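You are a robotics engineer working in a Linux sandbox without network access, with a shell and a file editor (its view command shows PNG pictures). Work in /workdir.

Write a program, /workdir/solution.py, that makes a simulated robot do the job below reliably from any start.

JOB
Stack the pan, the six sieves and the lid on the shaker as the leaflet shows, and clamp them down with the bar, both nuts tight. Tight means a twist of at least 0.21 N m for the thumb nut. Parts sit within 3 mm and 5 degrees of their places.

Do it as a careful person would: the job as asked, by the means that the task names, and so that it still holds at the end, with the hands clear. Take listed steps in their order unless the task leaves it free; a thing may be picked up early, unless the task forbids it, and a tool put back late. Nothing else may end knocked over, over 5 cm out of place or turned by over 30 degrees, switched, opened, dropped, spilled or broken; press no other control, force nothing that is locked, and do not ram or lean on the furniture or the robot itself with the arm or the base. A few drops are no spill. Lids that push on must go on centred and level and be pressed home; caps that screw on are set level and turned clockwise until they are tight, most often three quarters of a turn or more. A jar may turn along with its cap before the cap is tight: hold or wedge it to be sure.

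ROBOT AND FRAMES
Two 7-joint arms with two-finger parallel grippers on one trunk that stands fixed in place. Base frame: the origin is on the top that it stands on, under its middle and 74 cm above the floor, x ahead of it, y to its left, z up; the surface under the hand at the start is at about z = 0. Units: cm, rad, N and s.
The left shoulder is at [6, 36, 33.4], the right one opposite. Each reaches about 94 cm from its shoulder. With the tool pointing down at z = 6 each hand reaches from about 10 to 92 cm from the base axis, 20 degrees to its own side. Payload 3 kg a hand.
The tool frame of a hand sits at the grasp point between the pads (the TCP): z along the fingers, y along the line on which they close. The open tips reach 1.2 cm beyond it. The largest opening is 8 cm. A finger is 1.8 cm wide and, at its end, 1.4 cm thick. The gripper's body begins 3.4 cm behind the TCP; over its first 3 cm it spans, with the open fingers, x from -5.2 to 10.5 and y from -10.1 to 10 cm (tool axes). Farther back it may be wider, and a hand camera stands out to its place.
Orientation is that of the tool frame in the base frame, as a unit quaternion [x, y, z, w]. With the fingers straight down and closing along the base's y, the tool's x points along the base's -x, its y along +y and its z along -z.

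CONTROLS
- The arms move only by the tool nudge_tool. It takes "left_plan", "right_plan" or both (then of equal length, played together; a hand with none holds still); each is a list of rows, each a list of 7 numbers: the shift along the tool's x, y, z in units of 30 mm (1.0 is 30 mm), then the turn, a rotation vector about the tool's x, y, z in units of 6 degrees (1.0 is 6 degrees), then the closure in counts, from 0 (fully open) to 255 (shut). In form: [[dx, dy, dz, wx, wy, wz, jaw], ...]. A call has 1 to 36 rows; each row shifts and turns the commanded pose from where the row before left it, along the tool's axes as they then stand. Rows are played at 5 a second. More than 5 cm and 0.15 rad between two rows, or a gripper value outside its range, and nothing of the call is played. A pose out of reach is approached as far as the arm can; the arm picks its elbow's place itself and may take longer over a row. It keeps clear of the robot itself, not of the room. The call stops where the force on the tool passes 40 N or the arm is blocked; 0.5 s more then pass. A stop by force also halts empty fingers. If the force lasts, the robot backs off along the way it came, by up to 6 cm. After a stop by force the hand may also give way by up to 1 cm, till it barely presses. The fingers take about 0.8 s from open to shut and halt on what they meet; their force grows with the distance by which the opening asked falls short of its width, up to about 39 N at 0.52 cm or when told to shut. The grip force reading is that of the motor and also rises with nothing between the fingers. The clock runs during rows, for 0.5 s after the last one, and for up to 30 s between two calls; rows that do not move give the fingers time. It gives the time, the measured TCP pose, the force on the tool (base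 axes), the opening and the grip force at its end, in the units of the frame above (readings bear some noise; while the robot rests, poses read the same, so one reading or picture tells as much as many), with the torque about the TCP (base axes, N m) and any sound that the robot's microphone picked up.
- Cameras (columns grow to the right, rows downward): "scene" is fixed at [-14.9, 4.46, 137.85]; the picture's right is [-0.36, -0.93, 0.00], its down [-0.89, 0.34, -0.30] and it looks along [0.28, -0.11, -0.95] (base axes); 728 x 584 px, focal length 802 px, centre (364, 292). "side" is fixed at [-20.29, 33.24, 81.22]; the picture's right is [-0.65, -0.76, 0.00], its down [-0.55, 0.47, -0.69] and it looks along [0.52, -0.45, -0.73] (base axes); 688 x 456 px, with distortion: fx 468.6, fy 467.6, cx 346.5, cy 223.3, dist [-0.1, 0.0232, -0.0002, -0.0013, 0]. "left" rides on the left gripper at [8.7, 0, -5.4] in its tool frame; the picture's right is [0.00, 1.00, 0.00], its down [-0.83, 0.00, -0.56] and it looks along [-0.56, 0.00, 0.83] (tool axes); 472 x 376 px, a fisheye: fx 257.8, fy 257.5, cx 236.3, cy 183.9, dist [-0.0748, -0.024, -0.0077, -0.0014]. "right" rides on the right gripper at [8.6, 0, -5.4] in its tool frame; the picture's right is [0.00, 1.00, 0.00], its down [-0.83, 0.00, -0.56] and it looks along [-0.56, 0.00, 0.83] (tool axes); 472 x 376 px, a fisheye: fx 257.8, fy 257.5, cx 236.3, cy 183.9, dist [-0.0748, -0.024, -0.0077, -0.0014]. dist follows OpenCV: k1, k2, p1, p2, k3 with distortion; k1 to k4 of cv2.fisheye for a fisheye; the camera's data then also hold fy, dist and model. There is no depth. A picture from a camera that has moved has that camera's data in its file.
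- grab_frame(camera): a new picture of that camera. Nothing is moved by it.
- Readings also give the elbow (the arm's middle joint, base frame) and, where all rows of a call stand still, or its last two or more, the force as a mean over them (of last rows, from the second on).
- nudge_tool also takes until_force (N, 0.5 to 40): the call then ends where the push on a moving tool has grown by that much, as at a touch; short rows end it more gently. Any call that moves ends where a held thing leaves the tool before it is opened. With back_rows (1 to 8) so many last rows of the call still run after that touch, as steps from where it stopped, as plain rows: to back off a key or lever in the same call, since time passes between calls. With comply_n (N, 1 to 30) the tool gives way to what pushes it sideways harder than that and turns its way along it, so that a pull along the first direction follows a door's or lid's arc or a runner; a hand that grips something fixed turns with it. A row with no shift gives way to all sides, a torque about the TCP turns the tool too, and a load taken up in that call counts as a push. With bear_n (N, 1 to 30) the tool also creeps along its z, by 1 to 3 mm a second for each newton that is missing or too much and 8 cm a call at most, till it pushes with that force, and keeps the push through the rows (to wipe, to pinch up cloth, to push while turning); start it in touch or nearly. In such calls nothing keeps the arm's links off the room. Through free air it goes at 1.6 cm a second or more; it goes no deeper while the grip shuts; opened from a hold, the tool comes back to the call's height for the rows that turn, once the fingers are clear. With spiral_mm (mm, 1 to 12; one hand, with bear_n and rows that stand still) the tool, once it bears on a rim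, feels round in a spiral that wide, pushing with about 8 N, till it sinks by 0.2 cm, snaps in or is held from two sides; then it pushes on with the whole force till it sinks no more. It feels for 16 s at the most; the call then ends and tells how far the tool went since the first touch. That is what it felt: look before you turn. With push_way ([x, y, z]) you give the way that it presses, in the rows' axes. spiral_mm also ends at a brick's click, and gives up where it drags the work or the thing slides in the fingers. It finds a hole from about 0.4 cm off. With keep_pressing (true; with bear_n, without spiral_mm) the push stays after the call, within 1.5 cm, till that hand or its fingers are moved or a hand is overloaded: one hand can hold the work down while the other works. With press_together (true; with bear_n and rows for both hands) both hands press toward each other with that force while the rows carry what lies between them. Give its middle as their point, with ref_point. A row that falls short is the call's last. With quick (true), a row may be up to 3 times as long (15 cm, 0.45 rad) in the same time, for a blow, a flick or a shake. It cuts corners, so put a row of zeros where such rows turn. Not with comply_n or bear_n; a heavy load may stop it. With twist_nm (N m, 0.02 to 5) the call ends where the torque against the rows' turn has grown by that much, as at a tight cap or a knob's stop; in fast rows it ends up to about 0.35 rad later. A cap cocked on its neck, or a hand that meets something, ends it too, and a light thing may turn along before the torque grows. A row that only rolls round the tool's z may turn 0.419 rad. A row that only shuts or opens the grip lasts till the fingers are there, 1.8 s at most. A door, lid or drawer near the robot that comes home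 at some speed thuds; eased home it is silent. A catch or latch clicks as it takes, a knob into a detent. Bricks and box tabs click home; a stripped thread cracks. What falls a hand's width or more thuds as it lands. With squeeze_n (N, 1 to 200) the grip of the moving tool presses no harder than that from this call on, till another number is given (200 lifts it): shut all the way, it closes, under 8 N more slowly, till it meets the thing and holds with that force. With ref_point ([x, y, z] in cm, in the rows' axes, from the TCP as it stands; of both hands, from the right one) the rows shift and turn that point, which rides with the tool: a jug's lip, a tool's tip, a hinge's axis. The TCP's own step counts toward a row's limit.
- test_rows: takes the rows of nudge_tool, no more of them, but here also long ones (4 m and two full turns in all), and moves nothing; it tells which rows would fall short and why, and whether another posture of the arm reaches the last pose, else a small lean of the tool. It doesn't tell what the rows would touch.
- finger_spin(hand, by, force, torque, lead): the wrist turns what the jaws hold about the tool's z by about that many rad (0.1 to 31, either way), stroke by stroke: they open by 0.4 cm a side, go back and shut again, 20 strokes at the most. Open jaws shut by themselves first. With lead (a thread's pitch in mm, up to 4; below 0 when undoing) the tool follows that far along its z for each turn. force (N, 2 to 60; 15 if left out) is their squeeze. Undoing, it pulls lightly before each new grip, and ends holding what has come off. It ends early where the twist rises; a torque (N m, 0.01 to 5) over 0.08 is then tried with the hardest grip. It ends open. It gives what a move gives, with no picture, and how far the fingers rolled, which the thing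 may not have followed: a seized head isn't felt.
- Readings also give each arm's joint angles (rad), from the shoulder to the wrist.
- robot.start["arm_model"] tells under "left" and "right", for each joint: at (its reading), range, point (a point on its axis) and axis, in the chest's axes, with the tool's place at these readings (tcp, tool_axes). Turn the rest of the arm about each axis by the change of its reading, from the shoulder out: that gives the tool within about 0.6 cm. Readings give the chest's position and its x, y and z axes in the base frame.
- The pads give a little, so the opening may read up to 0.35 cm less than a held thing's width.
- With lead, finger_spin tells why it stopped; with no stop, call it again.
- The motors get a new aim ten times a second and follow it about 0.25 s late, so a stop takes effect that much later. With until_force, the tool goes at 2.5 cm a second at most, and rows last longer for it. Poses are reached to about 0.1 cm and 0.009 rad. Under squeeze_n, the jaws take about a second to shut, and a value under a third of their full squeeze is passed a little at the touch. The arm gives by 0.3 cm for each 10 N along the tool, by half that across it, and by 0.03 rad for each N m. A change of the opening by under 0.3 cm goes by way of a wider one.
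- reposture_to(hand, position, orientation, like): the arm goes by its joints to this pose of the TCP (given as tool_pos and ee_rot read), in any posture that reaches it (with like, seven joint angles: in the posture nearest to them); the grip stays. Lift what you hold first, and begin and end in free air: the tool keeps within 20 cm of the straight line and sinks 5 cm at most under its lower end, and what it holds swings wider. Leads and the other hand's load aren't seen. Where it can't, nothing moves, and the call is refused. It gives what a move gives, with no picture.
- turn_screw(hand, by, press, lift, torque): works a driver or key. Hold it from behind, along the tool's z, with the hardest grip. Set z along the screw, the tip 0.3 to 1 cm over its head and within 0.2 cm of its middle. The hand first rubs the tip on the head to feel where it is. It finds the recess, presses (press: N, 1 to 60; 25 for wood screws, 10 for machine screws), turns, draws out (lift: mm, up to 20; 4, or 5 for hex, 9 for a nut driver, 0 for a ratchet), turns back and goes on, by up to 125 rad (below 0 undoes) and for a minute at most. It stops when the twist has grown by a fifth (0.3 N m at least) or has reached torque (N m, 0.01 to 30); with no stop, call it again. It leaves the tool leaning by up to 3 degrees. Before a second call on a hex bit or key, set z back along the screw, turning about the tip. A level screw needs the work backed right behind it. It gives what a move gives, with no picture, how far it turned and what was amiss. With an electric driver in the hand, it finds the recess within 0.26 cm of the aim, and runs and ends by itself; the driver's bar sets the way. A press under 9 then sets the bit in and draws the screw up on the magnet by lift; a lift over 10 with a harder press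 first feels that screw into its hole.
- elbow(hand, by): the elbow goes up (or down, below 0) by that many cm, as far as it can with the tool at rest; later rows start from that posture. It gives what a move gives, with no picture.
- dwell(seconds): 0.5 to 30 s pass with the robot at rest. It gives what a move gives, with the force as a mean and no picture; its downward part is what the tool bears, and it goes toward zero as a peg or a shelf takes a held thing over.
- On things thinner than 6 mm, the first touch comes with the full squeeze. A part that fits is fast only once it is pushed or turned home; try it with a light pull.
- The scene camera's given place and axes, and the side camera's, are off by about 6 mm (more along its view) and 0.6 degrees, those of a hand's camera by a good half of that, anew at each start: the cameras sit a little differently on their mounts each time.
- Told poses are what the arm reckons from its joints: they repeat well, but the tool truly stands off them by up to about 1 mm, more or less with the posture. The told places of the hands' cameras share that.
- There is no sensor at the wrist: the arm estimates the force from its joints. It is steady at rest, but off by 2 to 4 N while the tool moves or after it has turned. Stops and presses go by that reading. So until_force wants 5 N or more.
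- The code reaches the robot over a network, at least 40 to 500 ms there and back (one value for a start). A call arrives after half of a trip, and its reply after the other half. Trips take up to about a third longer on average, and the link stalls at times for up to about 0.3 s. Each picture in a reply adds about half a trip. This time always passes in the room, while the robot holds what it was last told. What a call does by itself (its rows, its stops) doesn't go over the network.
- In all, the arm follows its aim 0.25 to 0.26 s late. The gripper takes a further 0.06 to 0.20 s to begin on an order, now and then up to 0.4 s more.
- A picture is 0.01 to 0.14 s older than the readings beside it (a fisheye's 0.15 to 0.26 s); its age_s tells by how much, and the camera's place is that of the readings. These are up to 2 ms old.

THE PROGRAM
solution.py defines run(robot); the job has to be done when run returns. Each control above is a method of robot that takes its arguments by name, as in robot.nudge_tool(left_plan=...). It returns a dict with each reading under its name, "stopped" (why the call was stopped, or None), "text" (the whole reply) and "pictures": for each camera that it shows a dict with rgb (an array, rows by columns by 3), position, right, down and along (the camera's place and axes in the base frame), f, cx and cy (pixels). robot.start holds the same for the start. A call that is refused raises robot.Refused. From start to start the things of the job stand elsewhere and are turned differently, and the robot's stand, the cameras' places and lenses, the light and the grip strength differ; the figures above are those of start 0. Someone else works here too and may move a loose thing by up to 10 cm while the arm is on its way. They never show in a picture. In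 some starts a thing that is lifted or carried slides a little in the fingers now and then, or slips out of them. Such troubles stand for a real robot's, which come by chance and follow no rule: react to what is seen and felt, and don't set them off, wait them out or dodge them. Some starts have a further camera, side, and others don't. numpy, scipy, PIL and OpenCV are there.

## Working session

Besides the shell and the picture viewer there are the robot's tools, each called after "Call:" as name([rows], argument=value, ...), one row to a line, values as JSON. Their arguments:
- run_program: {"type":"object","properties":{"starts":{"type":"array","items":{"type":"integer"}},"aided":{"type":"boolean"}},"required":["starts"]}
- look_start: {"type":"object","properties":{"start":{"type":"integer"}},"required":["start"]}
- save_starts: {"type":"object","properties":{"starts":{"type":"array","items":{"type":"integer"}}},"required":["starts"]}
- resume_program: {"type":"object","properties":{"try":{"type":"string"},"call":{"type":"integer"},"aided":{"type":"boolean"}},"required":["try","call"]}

Start 0 reads:
clock: 0.0
left_tool_pos: [48.52, 1.01, 36.43]
left_ee_rot: [0.0, 1.0, 0.0, 0.0]
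left_force: [0.0, 0.0, 0.0]
left_moment: [0.0, 0.0, 0.0]
left_width: 8.01
left_grip_force: 0.1
left_joint angles: [0.559, -0.014, 0.131, 2.002, 0.002, 1.154, 0.686]
left_elbow: [12.01, 31.01, 65.11]
right_tool_pos: [36.26, -38.74, 35.81]
right_ee_rot: [0.0, 1.0, 0.0, 0.0]
right_force: [0.0, 0.0, 0.0]
right_moment: [0.0, 0.0, 0.0]
right_width: 8.01
right_grip_force: 0.0
right_joint angles: [-0.056, -0.819, -0.03, 2.716, -0.023, 1.246, -0.068]
right_elbow: [-11.4, -35.29, 61.0]
chest position: [-0.0, 0.01, 33.4]
chest axes: [[1.0, 0.0, 0.0], [0.0, 1.0, 0.0], [0.0, 0.0, 1.0]]
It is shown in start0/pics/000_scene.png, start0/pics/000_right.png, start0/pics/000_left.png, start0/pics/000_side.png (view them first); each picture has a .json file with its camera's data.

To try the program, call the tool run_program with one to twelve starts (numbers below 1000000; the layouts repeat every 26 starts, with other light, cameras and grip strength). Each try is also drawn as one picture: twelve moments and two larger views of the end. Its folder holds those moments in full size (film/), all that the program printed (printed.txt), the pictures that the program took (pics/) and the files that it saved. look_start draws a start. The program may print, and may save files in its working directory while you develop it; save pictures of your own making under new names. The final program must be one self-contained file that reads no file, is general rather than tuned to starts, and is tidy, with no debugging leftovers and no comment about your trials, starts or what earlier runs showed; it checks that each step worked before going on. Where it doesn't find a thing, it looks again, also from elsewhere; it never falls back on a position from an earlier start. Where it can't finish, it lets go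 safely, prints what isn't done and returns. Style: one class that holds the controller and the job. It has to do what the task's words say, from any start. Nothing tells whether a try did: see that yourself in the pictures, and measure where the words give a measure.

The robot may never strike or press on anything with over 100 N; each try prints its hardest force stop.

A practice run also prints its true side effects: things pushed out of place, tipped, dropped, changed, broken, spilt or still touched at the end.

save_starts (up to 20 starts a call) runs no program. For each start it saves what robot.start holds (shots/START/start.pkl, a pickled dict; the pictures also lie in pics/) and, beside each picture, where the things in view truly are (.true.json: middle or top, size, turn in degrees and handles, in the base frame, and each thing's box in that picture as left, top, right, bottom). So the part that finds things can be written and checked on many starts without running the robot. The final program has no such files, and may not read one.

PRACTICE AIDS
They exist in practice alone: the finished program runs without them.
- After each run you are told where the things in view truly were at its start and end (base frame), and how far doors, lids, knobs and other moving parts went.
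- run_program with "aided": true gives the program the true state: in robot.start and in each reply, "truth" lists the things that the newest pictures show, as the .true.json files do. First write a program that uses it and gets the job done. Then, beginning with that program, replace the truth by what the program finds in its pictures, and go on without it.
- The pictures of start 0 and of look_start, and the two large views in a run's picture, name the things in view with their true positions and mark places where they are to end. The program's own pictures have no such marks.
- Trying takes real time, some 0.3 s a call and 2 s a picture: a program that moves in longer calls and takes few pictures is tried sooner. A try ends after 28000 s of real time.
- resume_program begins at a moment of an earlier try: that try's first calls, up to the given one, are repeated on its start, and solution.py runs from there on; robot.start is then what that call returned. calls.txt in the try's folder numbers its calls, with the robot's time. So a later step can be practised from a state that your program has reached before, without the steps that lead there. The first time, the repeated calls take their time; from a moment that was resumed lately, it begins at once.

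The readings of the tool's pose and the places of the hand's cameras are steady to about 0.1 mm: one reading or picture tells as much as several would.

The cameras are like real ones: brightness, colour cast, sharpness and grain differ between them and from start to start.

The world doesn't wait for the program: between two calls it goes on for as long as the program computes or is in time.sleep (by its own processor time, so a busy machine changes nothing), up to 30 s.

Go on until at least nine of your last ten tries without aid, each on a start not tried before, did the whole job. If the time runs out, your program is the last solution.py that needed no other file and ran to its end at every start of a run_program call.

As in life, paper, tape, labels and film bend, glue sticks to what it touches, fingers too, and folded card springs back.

```bash
cd /workdir; ls -laR . | head -50; nproc; free -g; python3 -c "import cv2, numpy, scipy; print(cv2.__version__, numpy.__version__, scipy.__version__)"; for f in start0/pics/*.json; do echo $f; cat $f; echo; done
```

```text
.:
total 16
drwxr-xr-x  4 agent agent 4096 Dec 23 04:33 .
drwxr-xr-x 22 root  root  4096 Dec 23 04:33 ..
drwxr-xr-x  2 agent agent 4096 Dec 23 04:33 pics
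drwxr-xr-x  3 agent agent 4096 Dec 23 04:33 start0

./pics:
total 8
drwxr-xr-x 2 agent agent 4096 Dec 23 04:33 .
drwxr-xr-x 4 agent agent 4096 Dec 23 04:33 ..

./start0:
total 12
drwxr-xr-x 3 agent agent 4096 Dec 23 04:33 .
drwxr-xr-x 4 agent agent 4096 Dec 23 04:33 ..
drwxr-xr-x 2 agent agent 4096 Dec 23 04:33 pics

./start0/pics:
total 1508
drwxr-xr-x 2 agent agent   4096 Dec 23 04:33 .
drwxr-xr-x 3 agent agent   4096 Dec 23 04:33 ..
-rw-r--r-- 1 agent agent    269 Jan  1  1970 000_left.json
-rw-r--r-- 1 agent agent 273447 Jan  1  1970 000_left.png
-rw-r--r-- 1 agent agent    271 Jan  1  1970 000_right.json
-rw-r--r-- 1 agent agent 236160 Jan  1  1970 000_right.png
-rw-r--r-- 1 agent agent    196 Jan  1  1970 000_scene.json
-rw-r--r-- 1 agent agent 548002 Jan  1  1970 000_scene.png
-rw-r--r-- 1 agent agent    272 Jan  1  1970 000_side.json
-rw-r--r-- 1 agent agent 456709 Jan  1  1970 000_side.png
2
               total        used        free      shared  buff/cache   available
Mem:               3           0           3           0           0           3
Swap:              0           0           0
4.12.0 2.3.5 1.16.1
start0/pics/000_left.json
{"position": [39.81, 1.04, 41.87], "right": [-0.0003, 1.0, -0.0003], "down": [0.827, 0.0004, 0.5622], "along": [0.5622, -0.0001, -0.827], "f": 257.8, "cx": 236.3, "cy": 183.9, "fy": 257.5, "dist": [-0.0748, -0.024, -0.0077, -0.0014], "model": "fisheye", "age_s": 0.205}
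start0/pics/000_right.json
{"position": [27.59, -38.79, 41.17], "right": [-0.0006, 1.0, 0.0004], "down": [0.8278, 0.0004, 0.5612], "along": [0.5612, 0.0006, -0.8278], "f": 257.8, "cx": 236.3, "cy": 183.9, "fy": 257.5, "dist": [-0.0748, -0.024, -0.0077, -0.0014], "model": "fisheye", "age_s": 0.204}
start0/pics/000_scene.json
{"position": [-14.9, 4.46, 137.85], "right": [-0.3561, -0.9344, 0.0], "down": [-0.8918, 0.3399, -0.2988], "along": [0.2792, -0.1064, -0.9543], "f": 802.3, "cx": 364.0, "cy": 292.0, "age_s": 0.102}
start0/pics/000_side.json
{"position": [-20.29, 33.24, 81.22], "right": [-0.6526, -0.7577, 0.0], "down": [-0.5511, 0.4746, -0.6863], "along": [0.52, -0.4479, -0.7273], "f": 468.6, "cx": 346.5, "cy": 223.3, "fy": 467.6, "dist": [-0.1, 0.0232, -0.0002, -0.0013, 0], "model": "radial", "age_s": 0.084}
```

View /workdir/start0/pics/000_scene.png

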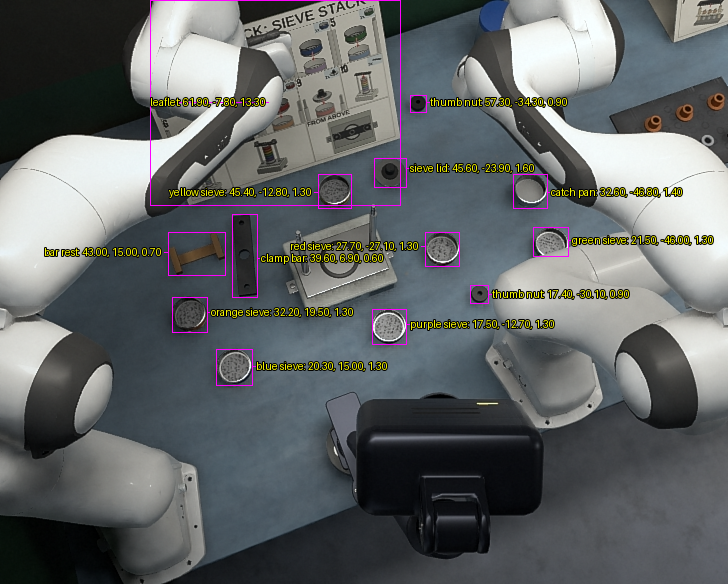

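View /workdir/start0/pics/000_right.png

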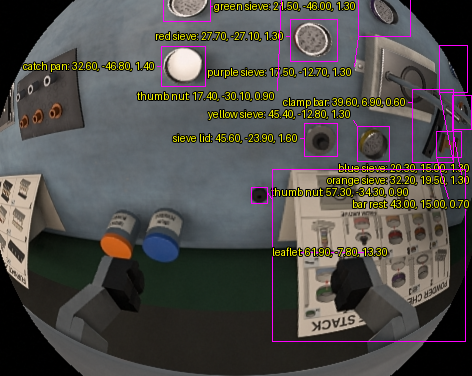

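View /workdir/start0/pics/000_left.png

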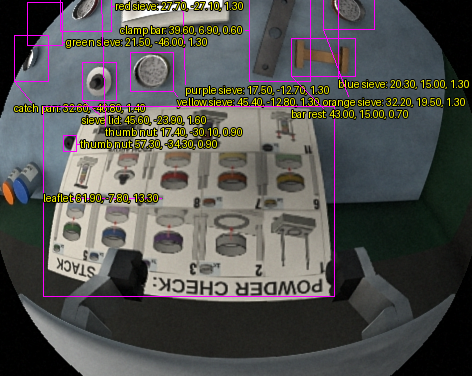

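View /workdir/start0/pics/000_side.png

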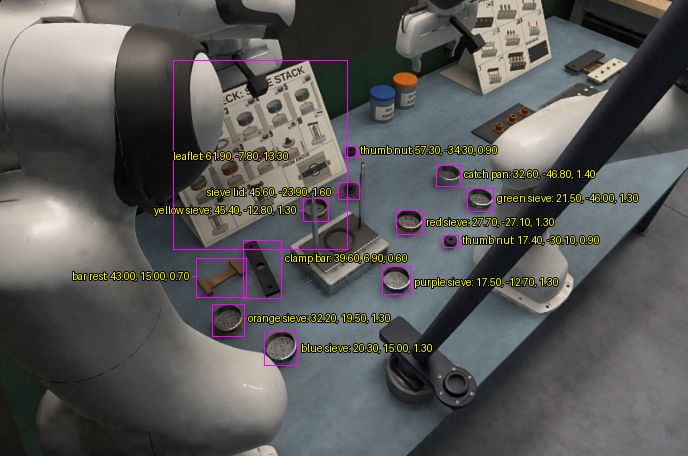

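Call:
save_starts(starts=[0,1,2,3,4,5,6,7,8,9,10,11,12])

```text
shots/0: start.pkl, pics/000_scene.true.json, pics/000_right.true.json, pics/000_left.true.json, pics/000_side.true.json
shots/1: start.pkl, pics/000_scene.true.json, pics/000_right.true.json, pics/000_left.true.json, pics/000_side.true.json
shots/2: start.pkl, pics/000_scene.true.json, pics/000_right.true.json, pics/000_left.true.json, pics/000_side.true.json
shots/3: start.pkl, pics/000_scene.true.json, pics/000_right.true.json, pics/000_left.true.json, pics/000_side.true.json
shots/4: start.pkl, pics/000_scene.true.json, pics/000_right.true.json, pics/000_left.true.json, pics/000_side.true.json
shots/5: start.pkl, pics/000_scene.true.json, pics/000_right.true.json, pics/000_left.true.json, pics/000_side.true.json
shots/6: start.pkl, pics/000_scene.true.json, pics/000_right.true.json, pics/000_left.true.json, pics/000_side.true.json
shots/7: start.pkl, pics/000_scene.true.json, pics/000_right.true.json, pics/000_left.true.json, pics/000_side.true.json
shots/8: start.pkl, pics/000_scene.true.json, pics/000_right.true.json, pics/000_left.true.json, pics/000_side.true.json
shots/9: start.pkl, pics/000_scene.true.json, pics/000_right.true.json, pics/000_left.true.json, pics/000_side.true.json
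shots/10: start.pkl, pics/000_scene.true.json, pics/000_right.true.json, pics/000_left.true.json, pics/000_side.true.json
shots/11: start.pkl, pics/000_scene.true.json, pics/000_right.true.json, pics/000_left.true.json, pics/000_side.true.json
shots/12: start.pkl, pics/000_scene.true.json, pics/000_right.true.json, pics/000_left.true.json, pics/000_side.true.json
```

```bash
cd /workdir; ls -R shots/0 shots/1; cat shots/0/pics/000_scene.true.json; python3 -c "
import pickle
s=pickle.load(open('shots/0/start.pkl','rb'))
for k,v in s.items():
    if k=='pictures':
        for c,p in v.items(): print(c,{a:(b if a!='rgb' else b.shape) for a,b in p.items()})
    else: print(k,repr(v))
"
```

```text
shots/0:
pics
start.pkl

shots/0/pics:
000_left.json
000_left.png
000_left.true.json
000_right.json
000_right.png
000_right.true.json
000_scene.json
000_scene.png
000_scene.true.json
000_side.json
000_side.png
000_side.true.json

shots/1:
pics
start.pkl

shots/1/pics:
000_left.json
000_left.png
000_left.true.json
000_right.json
000_right.png
000_right.true.json
000_scene.json
000_scene.png
000_scene.true.json
000_side.json
000_side.png
000_side.true.json
{"time_s": 0.0, "things": [{"name": "catch pan", "centre": [32.6, -46.8, 1.4], "size": [5.9, 5.9, 2.7], "yaw": -172.0, "tilt": 0, "foot_top_z": [0.0, 2.7], "box": [513, 174, 547, 208]}, {"name": "purple sieve", "centre": [17.5, -12.7, 1.3], "size": [5.9, 5.9, 2.5], "yaw": -68.0, "tilt": 0, "foot_top_z": [0.0, 2.5], "box": [372, 309, 406, 344]}, {"name": "blue sieve", "centre": [20.3, 15.0, 1.3], "size": [5.9, 5.9, 2.5], "yaw": -123.0, "tilt": 0, "foot_top_z": [0.0, 2.5], "box": [216, 349, 252, 385]}, {"name": "green sieve", "centre": [21.5, -46.0, 1.3], "size": [5.9, 5.9, 2.5], "yaw": -158.0, "tilt": 0, "foot_top_z": [0.0, 2.5],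 "box": [533, 227, 568, 256]}, {"name": "yellow sieve", "centre": [45.4, -12.8, 1.3], "size": [5.9, 5.9, 2.5], "yaw": 29.0, "tilt": 0, "foot_top_z": [0.0, 2.5], "box": [318, 174, 351, 208]}, {"name": "orange sieve", "centre": [32.2, 19.5, 1.3], "size": [5.9, 5.9, 2.5], "yaw": -123.0, "tilt": 0, "foot_top_z": [0.0, 2.5], "box": [172, 297, 207, 332]}, {"name": "red sieve", "centre": [27.7, -27.1, 1.3], "size": [5.9, 5.9, 2.5], "yaw": -140.0, "tilt": 0, "foot_top_z": [0.0, 2.5], "box": [425, 232, 459, 266]}, {"name": "sieve lid", "centre": [45.6, -23.9, 1.6], "size": [5.9, 5.9, 3.2], "yaw": 29.0, "tilt": 0, "foot_top_z": [0.0, 3.2], "box": [374, 158, 406, 187]}, {"name": "clamp bar", "centre": [39.6, 6.9, 0.6], "size": [15.4, 3.2, 1.2], "yaw": -14.0, "tilt": 0, "foot_top_z": [0.0, 1.2], "box": [232, 214, 257, 297]}, {"name": "thumb nut", "centre": [17.4, -30.1, 0.9], "size": [3.0, 3.0, 1.8], "yaw": 142.0, "tilt": 0, "foot_top_z": [0.0, 1.8], "box": [470, 285, 488, 303]}, {"name": "thumb nut", "centre": [57.3, -34.3, 0.9], "size": [3.0, 3.0, 1.8], "yaw": 40.0, "tilt": 0, "foot_top_z": [0.0, 1.8], "box": [410, 95, 426, 112]}, {"name": "leaflet", "centre": [61.9, -7.8, 13.3], "size": [42.0, 19.3, 26.5], "yaw": -91.0, "tilt": 0, "foot_top_z": [0.0, 26.5], "box": [150, 0, 400, 205]}, {"name": "bar rest", "centre": [43.0, 15.0, 0.7], "size": [9.2, 5.0, 1.4], "yaw": -90.0, "tilt": 0, "foot_top_z": [0.0, 1.4], "box": [168, 232, 225, 275]}]}stopped None
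text 'clock: 0.0\nleft_tool_pos: [48.52, 1.01, 36.43]\nleft_ee_rot: [0.0, 1.0, 0.0, 0.0]\nleft_force: [0.0, 0.0, 0.0]\nleft_moment: [0.0, 0.0, 0.0]\nleft_width: 8.01\nleft_grip_force: 0.1\nleft_joint angles: [0.559, -0.014, 0.131, 2.002, 0.002, 1.154, 0.686]\nleft_elbow: [12.01, 31.01, 65.11]\nright_tool_pos: [36.26, -38.74, 35.81]\nright_ee_rot: [0.0, 1.0, 0.0, 0.0]\nright_force: [0.0, 0.0, 0.0]\nright_moment: [0.0, 0.0, 0.0]\nright_width: 8.01\nright_grip_force: 0.0\nright_joint angles: [-0.056, -0.819, -0.03, 2.716, -0.023, 1.246, -0.068]\nright_elbow: [-11.4, -35.29, 61.0]\nchest position: [-0.0, 0.01, 33.4]\nchest axes: [[1.0, 0.0, 0.0], [0.0, 1.0, 0.0], [0.0, 0.0, 1.0]]'
clock 0.0
left_tool_pos [48.52, 1.01, 36.43]
left_ee_rot [0.0, 1.0, 0.0, 0.0]
left_force [0.0, 0.0, 0.0]
left_moment [0.0, 0.0, 0.0]
left_width 8.01
left_grip_force 0.1
left_joint angles [0.559, -0.014, 0.131, 2.002, 0.002, 1.154, 0.686]
left_elbow [12.01, 31.01, 65.11]
right_tool_pos [36.26, -38.74, 35.81]
right_ee_rot [0.0, 1.0, 0.0, 0.0]
right_force [0.0, 0.0, 0.0]
right_moment [0.0, 0.0, 0.0]
right_width 8.01
right_grip_force 0.0
right_joint angles [-0.056, -0.819, -0.03, 2.716, -0.023, 1.246, -0.068]
right_elbow [-11.4, -35.29, 61.0]
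chest position [-0.0, 0.01, 33.4]
chest axes [[1.0, 0.0, 0.0], [0.0, 1.0, 0.0], [0.0, 0.0, 1.0]]
scene {'position': array([-14.9 ,   4.46, 137.85]), 'right': array([-0.3561, -0.9344,  0.    ]), 'down': array([-0.8918,  0.3399, -0.2988]), 'along': array([ 0.2792, -0.1064, -0.9543]), 'f': 802.3, 'cx': 364.0, 'cy': 292.0, 'age_s': 0.102, 'rgb': (584, 728, 3)}
right {'position': array([ 27.59, -38.79,  41.17]), 'right': array([-6.e-04,  1.e+00,  4.e-04]), 'down': array([8.278e-01, 4.000e-04, 5.612e-01]), 'along': array([ 5.612e-01,  6.000e-04, -8.278e-01]), 'f': 257.8, 'cx': 236.3, 'cy': 183.9, 'fy': 257.5, 'dist': array([-0.0748, -0.024 , -0.0077, -0.0014]), 'model': 'fisheye', 'age_s': 0.204, 'rgb': (376, 472, 3)}
left {'position': array([39.81,  1.04, 41.87]), 'right': array([-3.e-04,  1.e+00, -3.e-04]), 'down': array([8.270e-01, 4.000e-04, 5.622e-01]), 'along': array([ 5.622e-01, -1.000e-04, -8.270e-01]), 'f': 257.8, 'cx': 236.3, 'cy': 183.9, 'fy': 257.5, 'dist': array([-0.0748, -0.024 , -0.0077, -0.0014]), 'model': 'fisheye', 'age_s': 0.205, 'rgb': (376, 472, 3)}
side {'position': array([-20.29,  33.24,  81.22]), 'right': array([-0.6526, -0.7577,  0.    ]), 'down': array([-0.5511,  0.4746, -0.6863]), 'along': array([ 0.52  , -0.4479, -0.7273]), 'f': 468.6, 'cx': 346.5, 'cy': 223.3, 'fy': 467.6, 'dist': array([-0.1   ,  0.0232, -0.0002, -0.0013,  0.    ]), 'model': 'radial', 'age_s': 0.084, 'rgb': (456, 688, 3)}
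arm_model {'left': {'at': [0.55781, -0.01484, 0.13003, 2.00189, 0.00209, 1.15401, 0.68679], 'range': [[-2.86234, 2.86234], [-1.72788, 1.72788], [-2.86234, 2.86234], [0.10472, 3.03687], [-2.86234, 2.86234], [-0.57596, 3.12414], [-3.64774, 2.07694]], 'point': [[6.0, 36.0, 0.0], [6.0, 36.0, 0.0], [5.6, 36.25, 31.6], [11.98, 31.01, 31.72], [41.7, 6.6, 23.73], [41.7, 6.6, 23.73], [48.5, 1.02, 13.04]], 'axis': [[0.0, 0.0, -1.0], [0.5294, 0.8484, 0.0], [0.0125, -0.0078, -0.9999], [0.6349, 0.7726, 0.0019], [-0.7071, 0.5801, 0.4045], [0.6343, 0.7731, 0.0], [-0.0003, 0.0003, 1.0]], 'slides': [False, False, False, False, False, False, False], 'tcp': [48.51, 1.02, 3.04], 'tool_axes': [[-1.0, 0.0003, -0.0003], [0.0003, 1.0, -0.0003], [0.0003, -0.0003, -1.0]]}, 'right': {'at': [-0.05515, -0.81926, -0.03019, 2.71538, -0.02304, 1.24617, -0.06859], 'range': [[-2.86234, 2.86234], [-1.72788, 1.72788], [-2.86234, 2.86234], [0.10472, 3.03687], [-2.86234, 2.86234], [-0.57596, 3.12414], [-3.64774, 2.07694]], 'point': [[6.0, -36.0, 0.0], [6.0, -36.0, 0.0], [-17.05, -34.73, 21.58], [-11.45, -35.29, 27.6], [27.47, -38.14, 23.14], [27.47, -38.14, 23.14], [36.24, -38.74, 12.44]], 'axis': [[0.0, 0.0, 1.0], [0.0551, 0.9985, 0.0], [-0.7296, 0.0402, 0.6827], [0.0757, 0.9969, 0.0221], [0.9453, -0.0647, -0.3196], [0.0683, 0.9977, 0.0002], [-0.0008, 0.0003, -1.0]], 'slides': [False, False, False, False, False, False, False], 'tcp': [36.23, -38.74, 2.44], 'tool_axes': [[-1.0, -0.0002, 0.0008], [-0.0002, 1.0, 0.0003], [-0.0008, 0.0003, -1.0]]}}
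```

Call:
save_starts(starts=[13,14,15,16,17,18,19,20,21,22,23,24,25])

```text
shots/13: start.pkl, pics/000_scene.true.json, pics/000_right.true.json, pics/000_left.true.json, pics/000_side.true.json
shots/14: start.pkl, pics/000_scene.true.json, pics/000_right.true.json, pics/000_left.true.json, pics/000_side.true.json
shots/15: start.pkl, pics/000_scene.true.json, pics/000_right.true.json, pics/000_left.true.json, pics/000_side.true.json
shots/16: start.pkl, pics/000_scene.true.json, pics/000_right.true.json, pics/000_left.true.json, pics/000_side.true.json
shots/17: start.pkl, pics/000_scene.true.json, pics/000_right.true.json, pics/000_left.true.json, pics/000_side.true.json
shots/18: start.pkl, pics/000_scene.true.json, pics/000_right.true.json, pics/000_left.true.json, pics/000_side.true.json
shots/19: start.pkl, pics/000_scene.true.json, pics/000_right.true.json, pics/000_left.true.json, pics/000_side.true.json
shots/20: start.pkl, pics/000_scene.true.json, pics/000_right.true.json, pics/000_left.true.json, pics/000_side.true.json
shots/21: start.pkl, pics/000_scene.true.json, pics/000_right.true.json, pics/000_left.true.json, pics/000_side.true.json
shots/22: start.pkl, pics/000_scene.true.json, pics/000_right.true.json, pics/000_left.true.json, pics/000_side.true.json
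shots/23: start.pkl, pics/000_scene.true.json, pics/000_right.true.json, pics/000_left.true.json, pics/000_side.true.json
shots/24: start.pkl, pics/000_scene.true.json, pics/000_right.true.json, pics/000_left.true.json, pics/000_side.true.json
shots/25: start.pkl, pics/000_scene.true.json, pics/000_right.true.json, pics/000_left.true.json, pics/000_side.true.json
```

```bash
cd /workdir; mkdir -p v; cat > mont.py <<'E'
import cv2, numpy as np, sys
def mont(files, cols, out, scale=1.0, labels=None):
    ims=[cv2.imread(f) if isinstance(f,str) else f for f in files]
    ims=[cv2.resize(i,None,fx=scale,fy=scale,interpolation=cv2.INTER_AREA if scale<1 else cv2.INTER_CUBIC) for i in ims]
    h=max(i.shape[0] for i in ims); w=max(i.shape[1] for i in ims)
    rows=(len(ims)+cols-1)//cols
    M=np.zeros((rows*h,cols*w,3),np.uint8)
    for k,i in enumerate(ims):
        r,c=divmod(k,cols); M[r*h:r*h+i.shape[0],c*w:c*w+i.shape[1]]=i
        if labels: cv2.putText(M,str(labels[k]),(c*w+4,r*h+16),0,0.55,(0,255,255),1,cv2.LINE_AA)
    cv2.imwrite(out,M)
E
python3 -c "
from mont import *
mont([f'shots/{i}/pics/000_scene.png' for i in range(1,7)],3,'v/a.png',0.9,list(range(1,7)))
mont([f'shots/{i}/pics/000_scene.png' for i in range(7,13)],3,'v/b.png',0.9,list(range(7,13)))
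"
```

```text
(no output)
```

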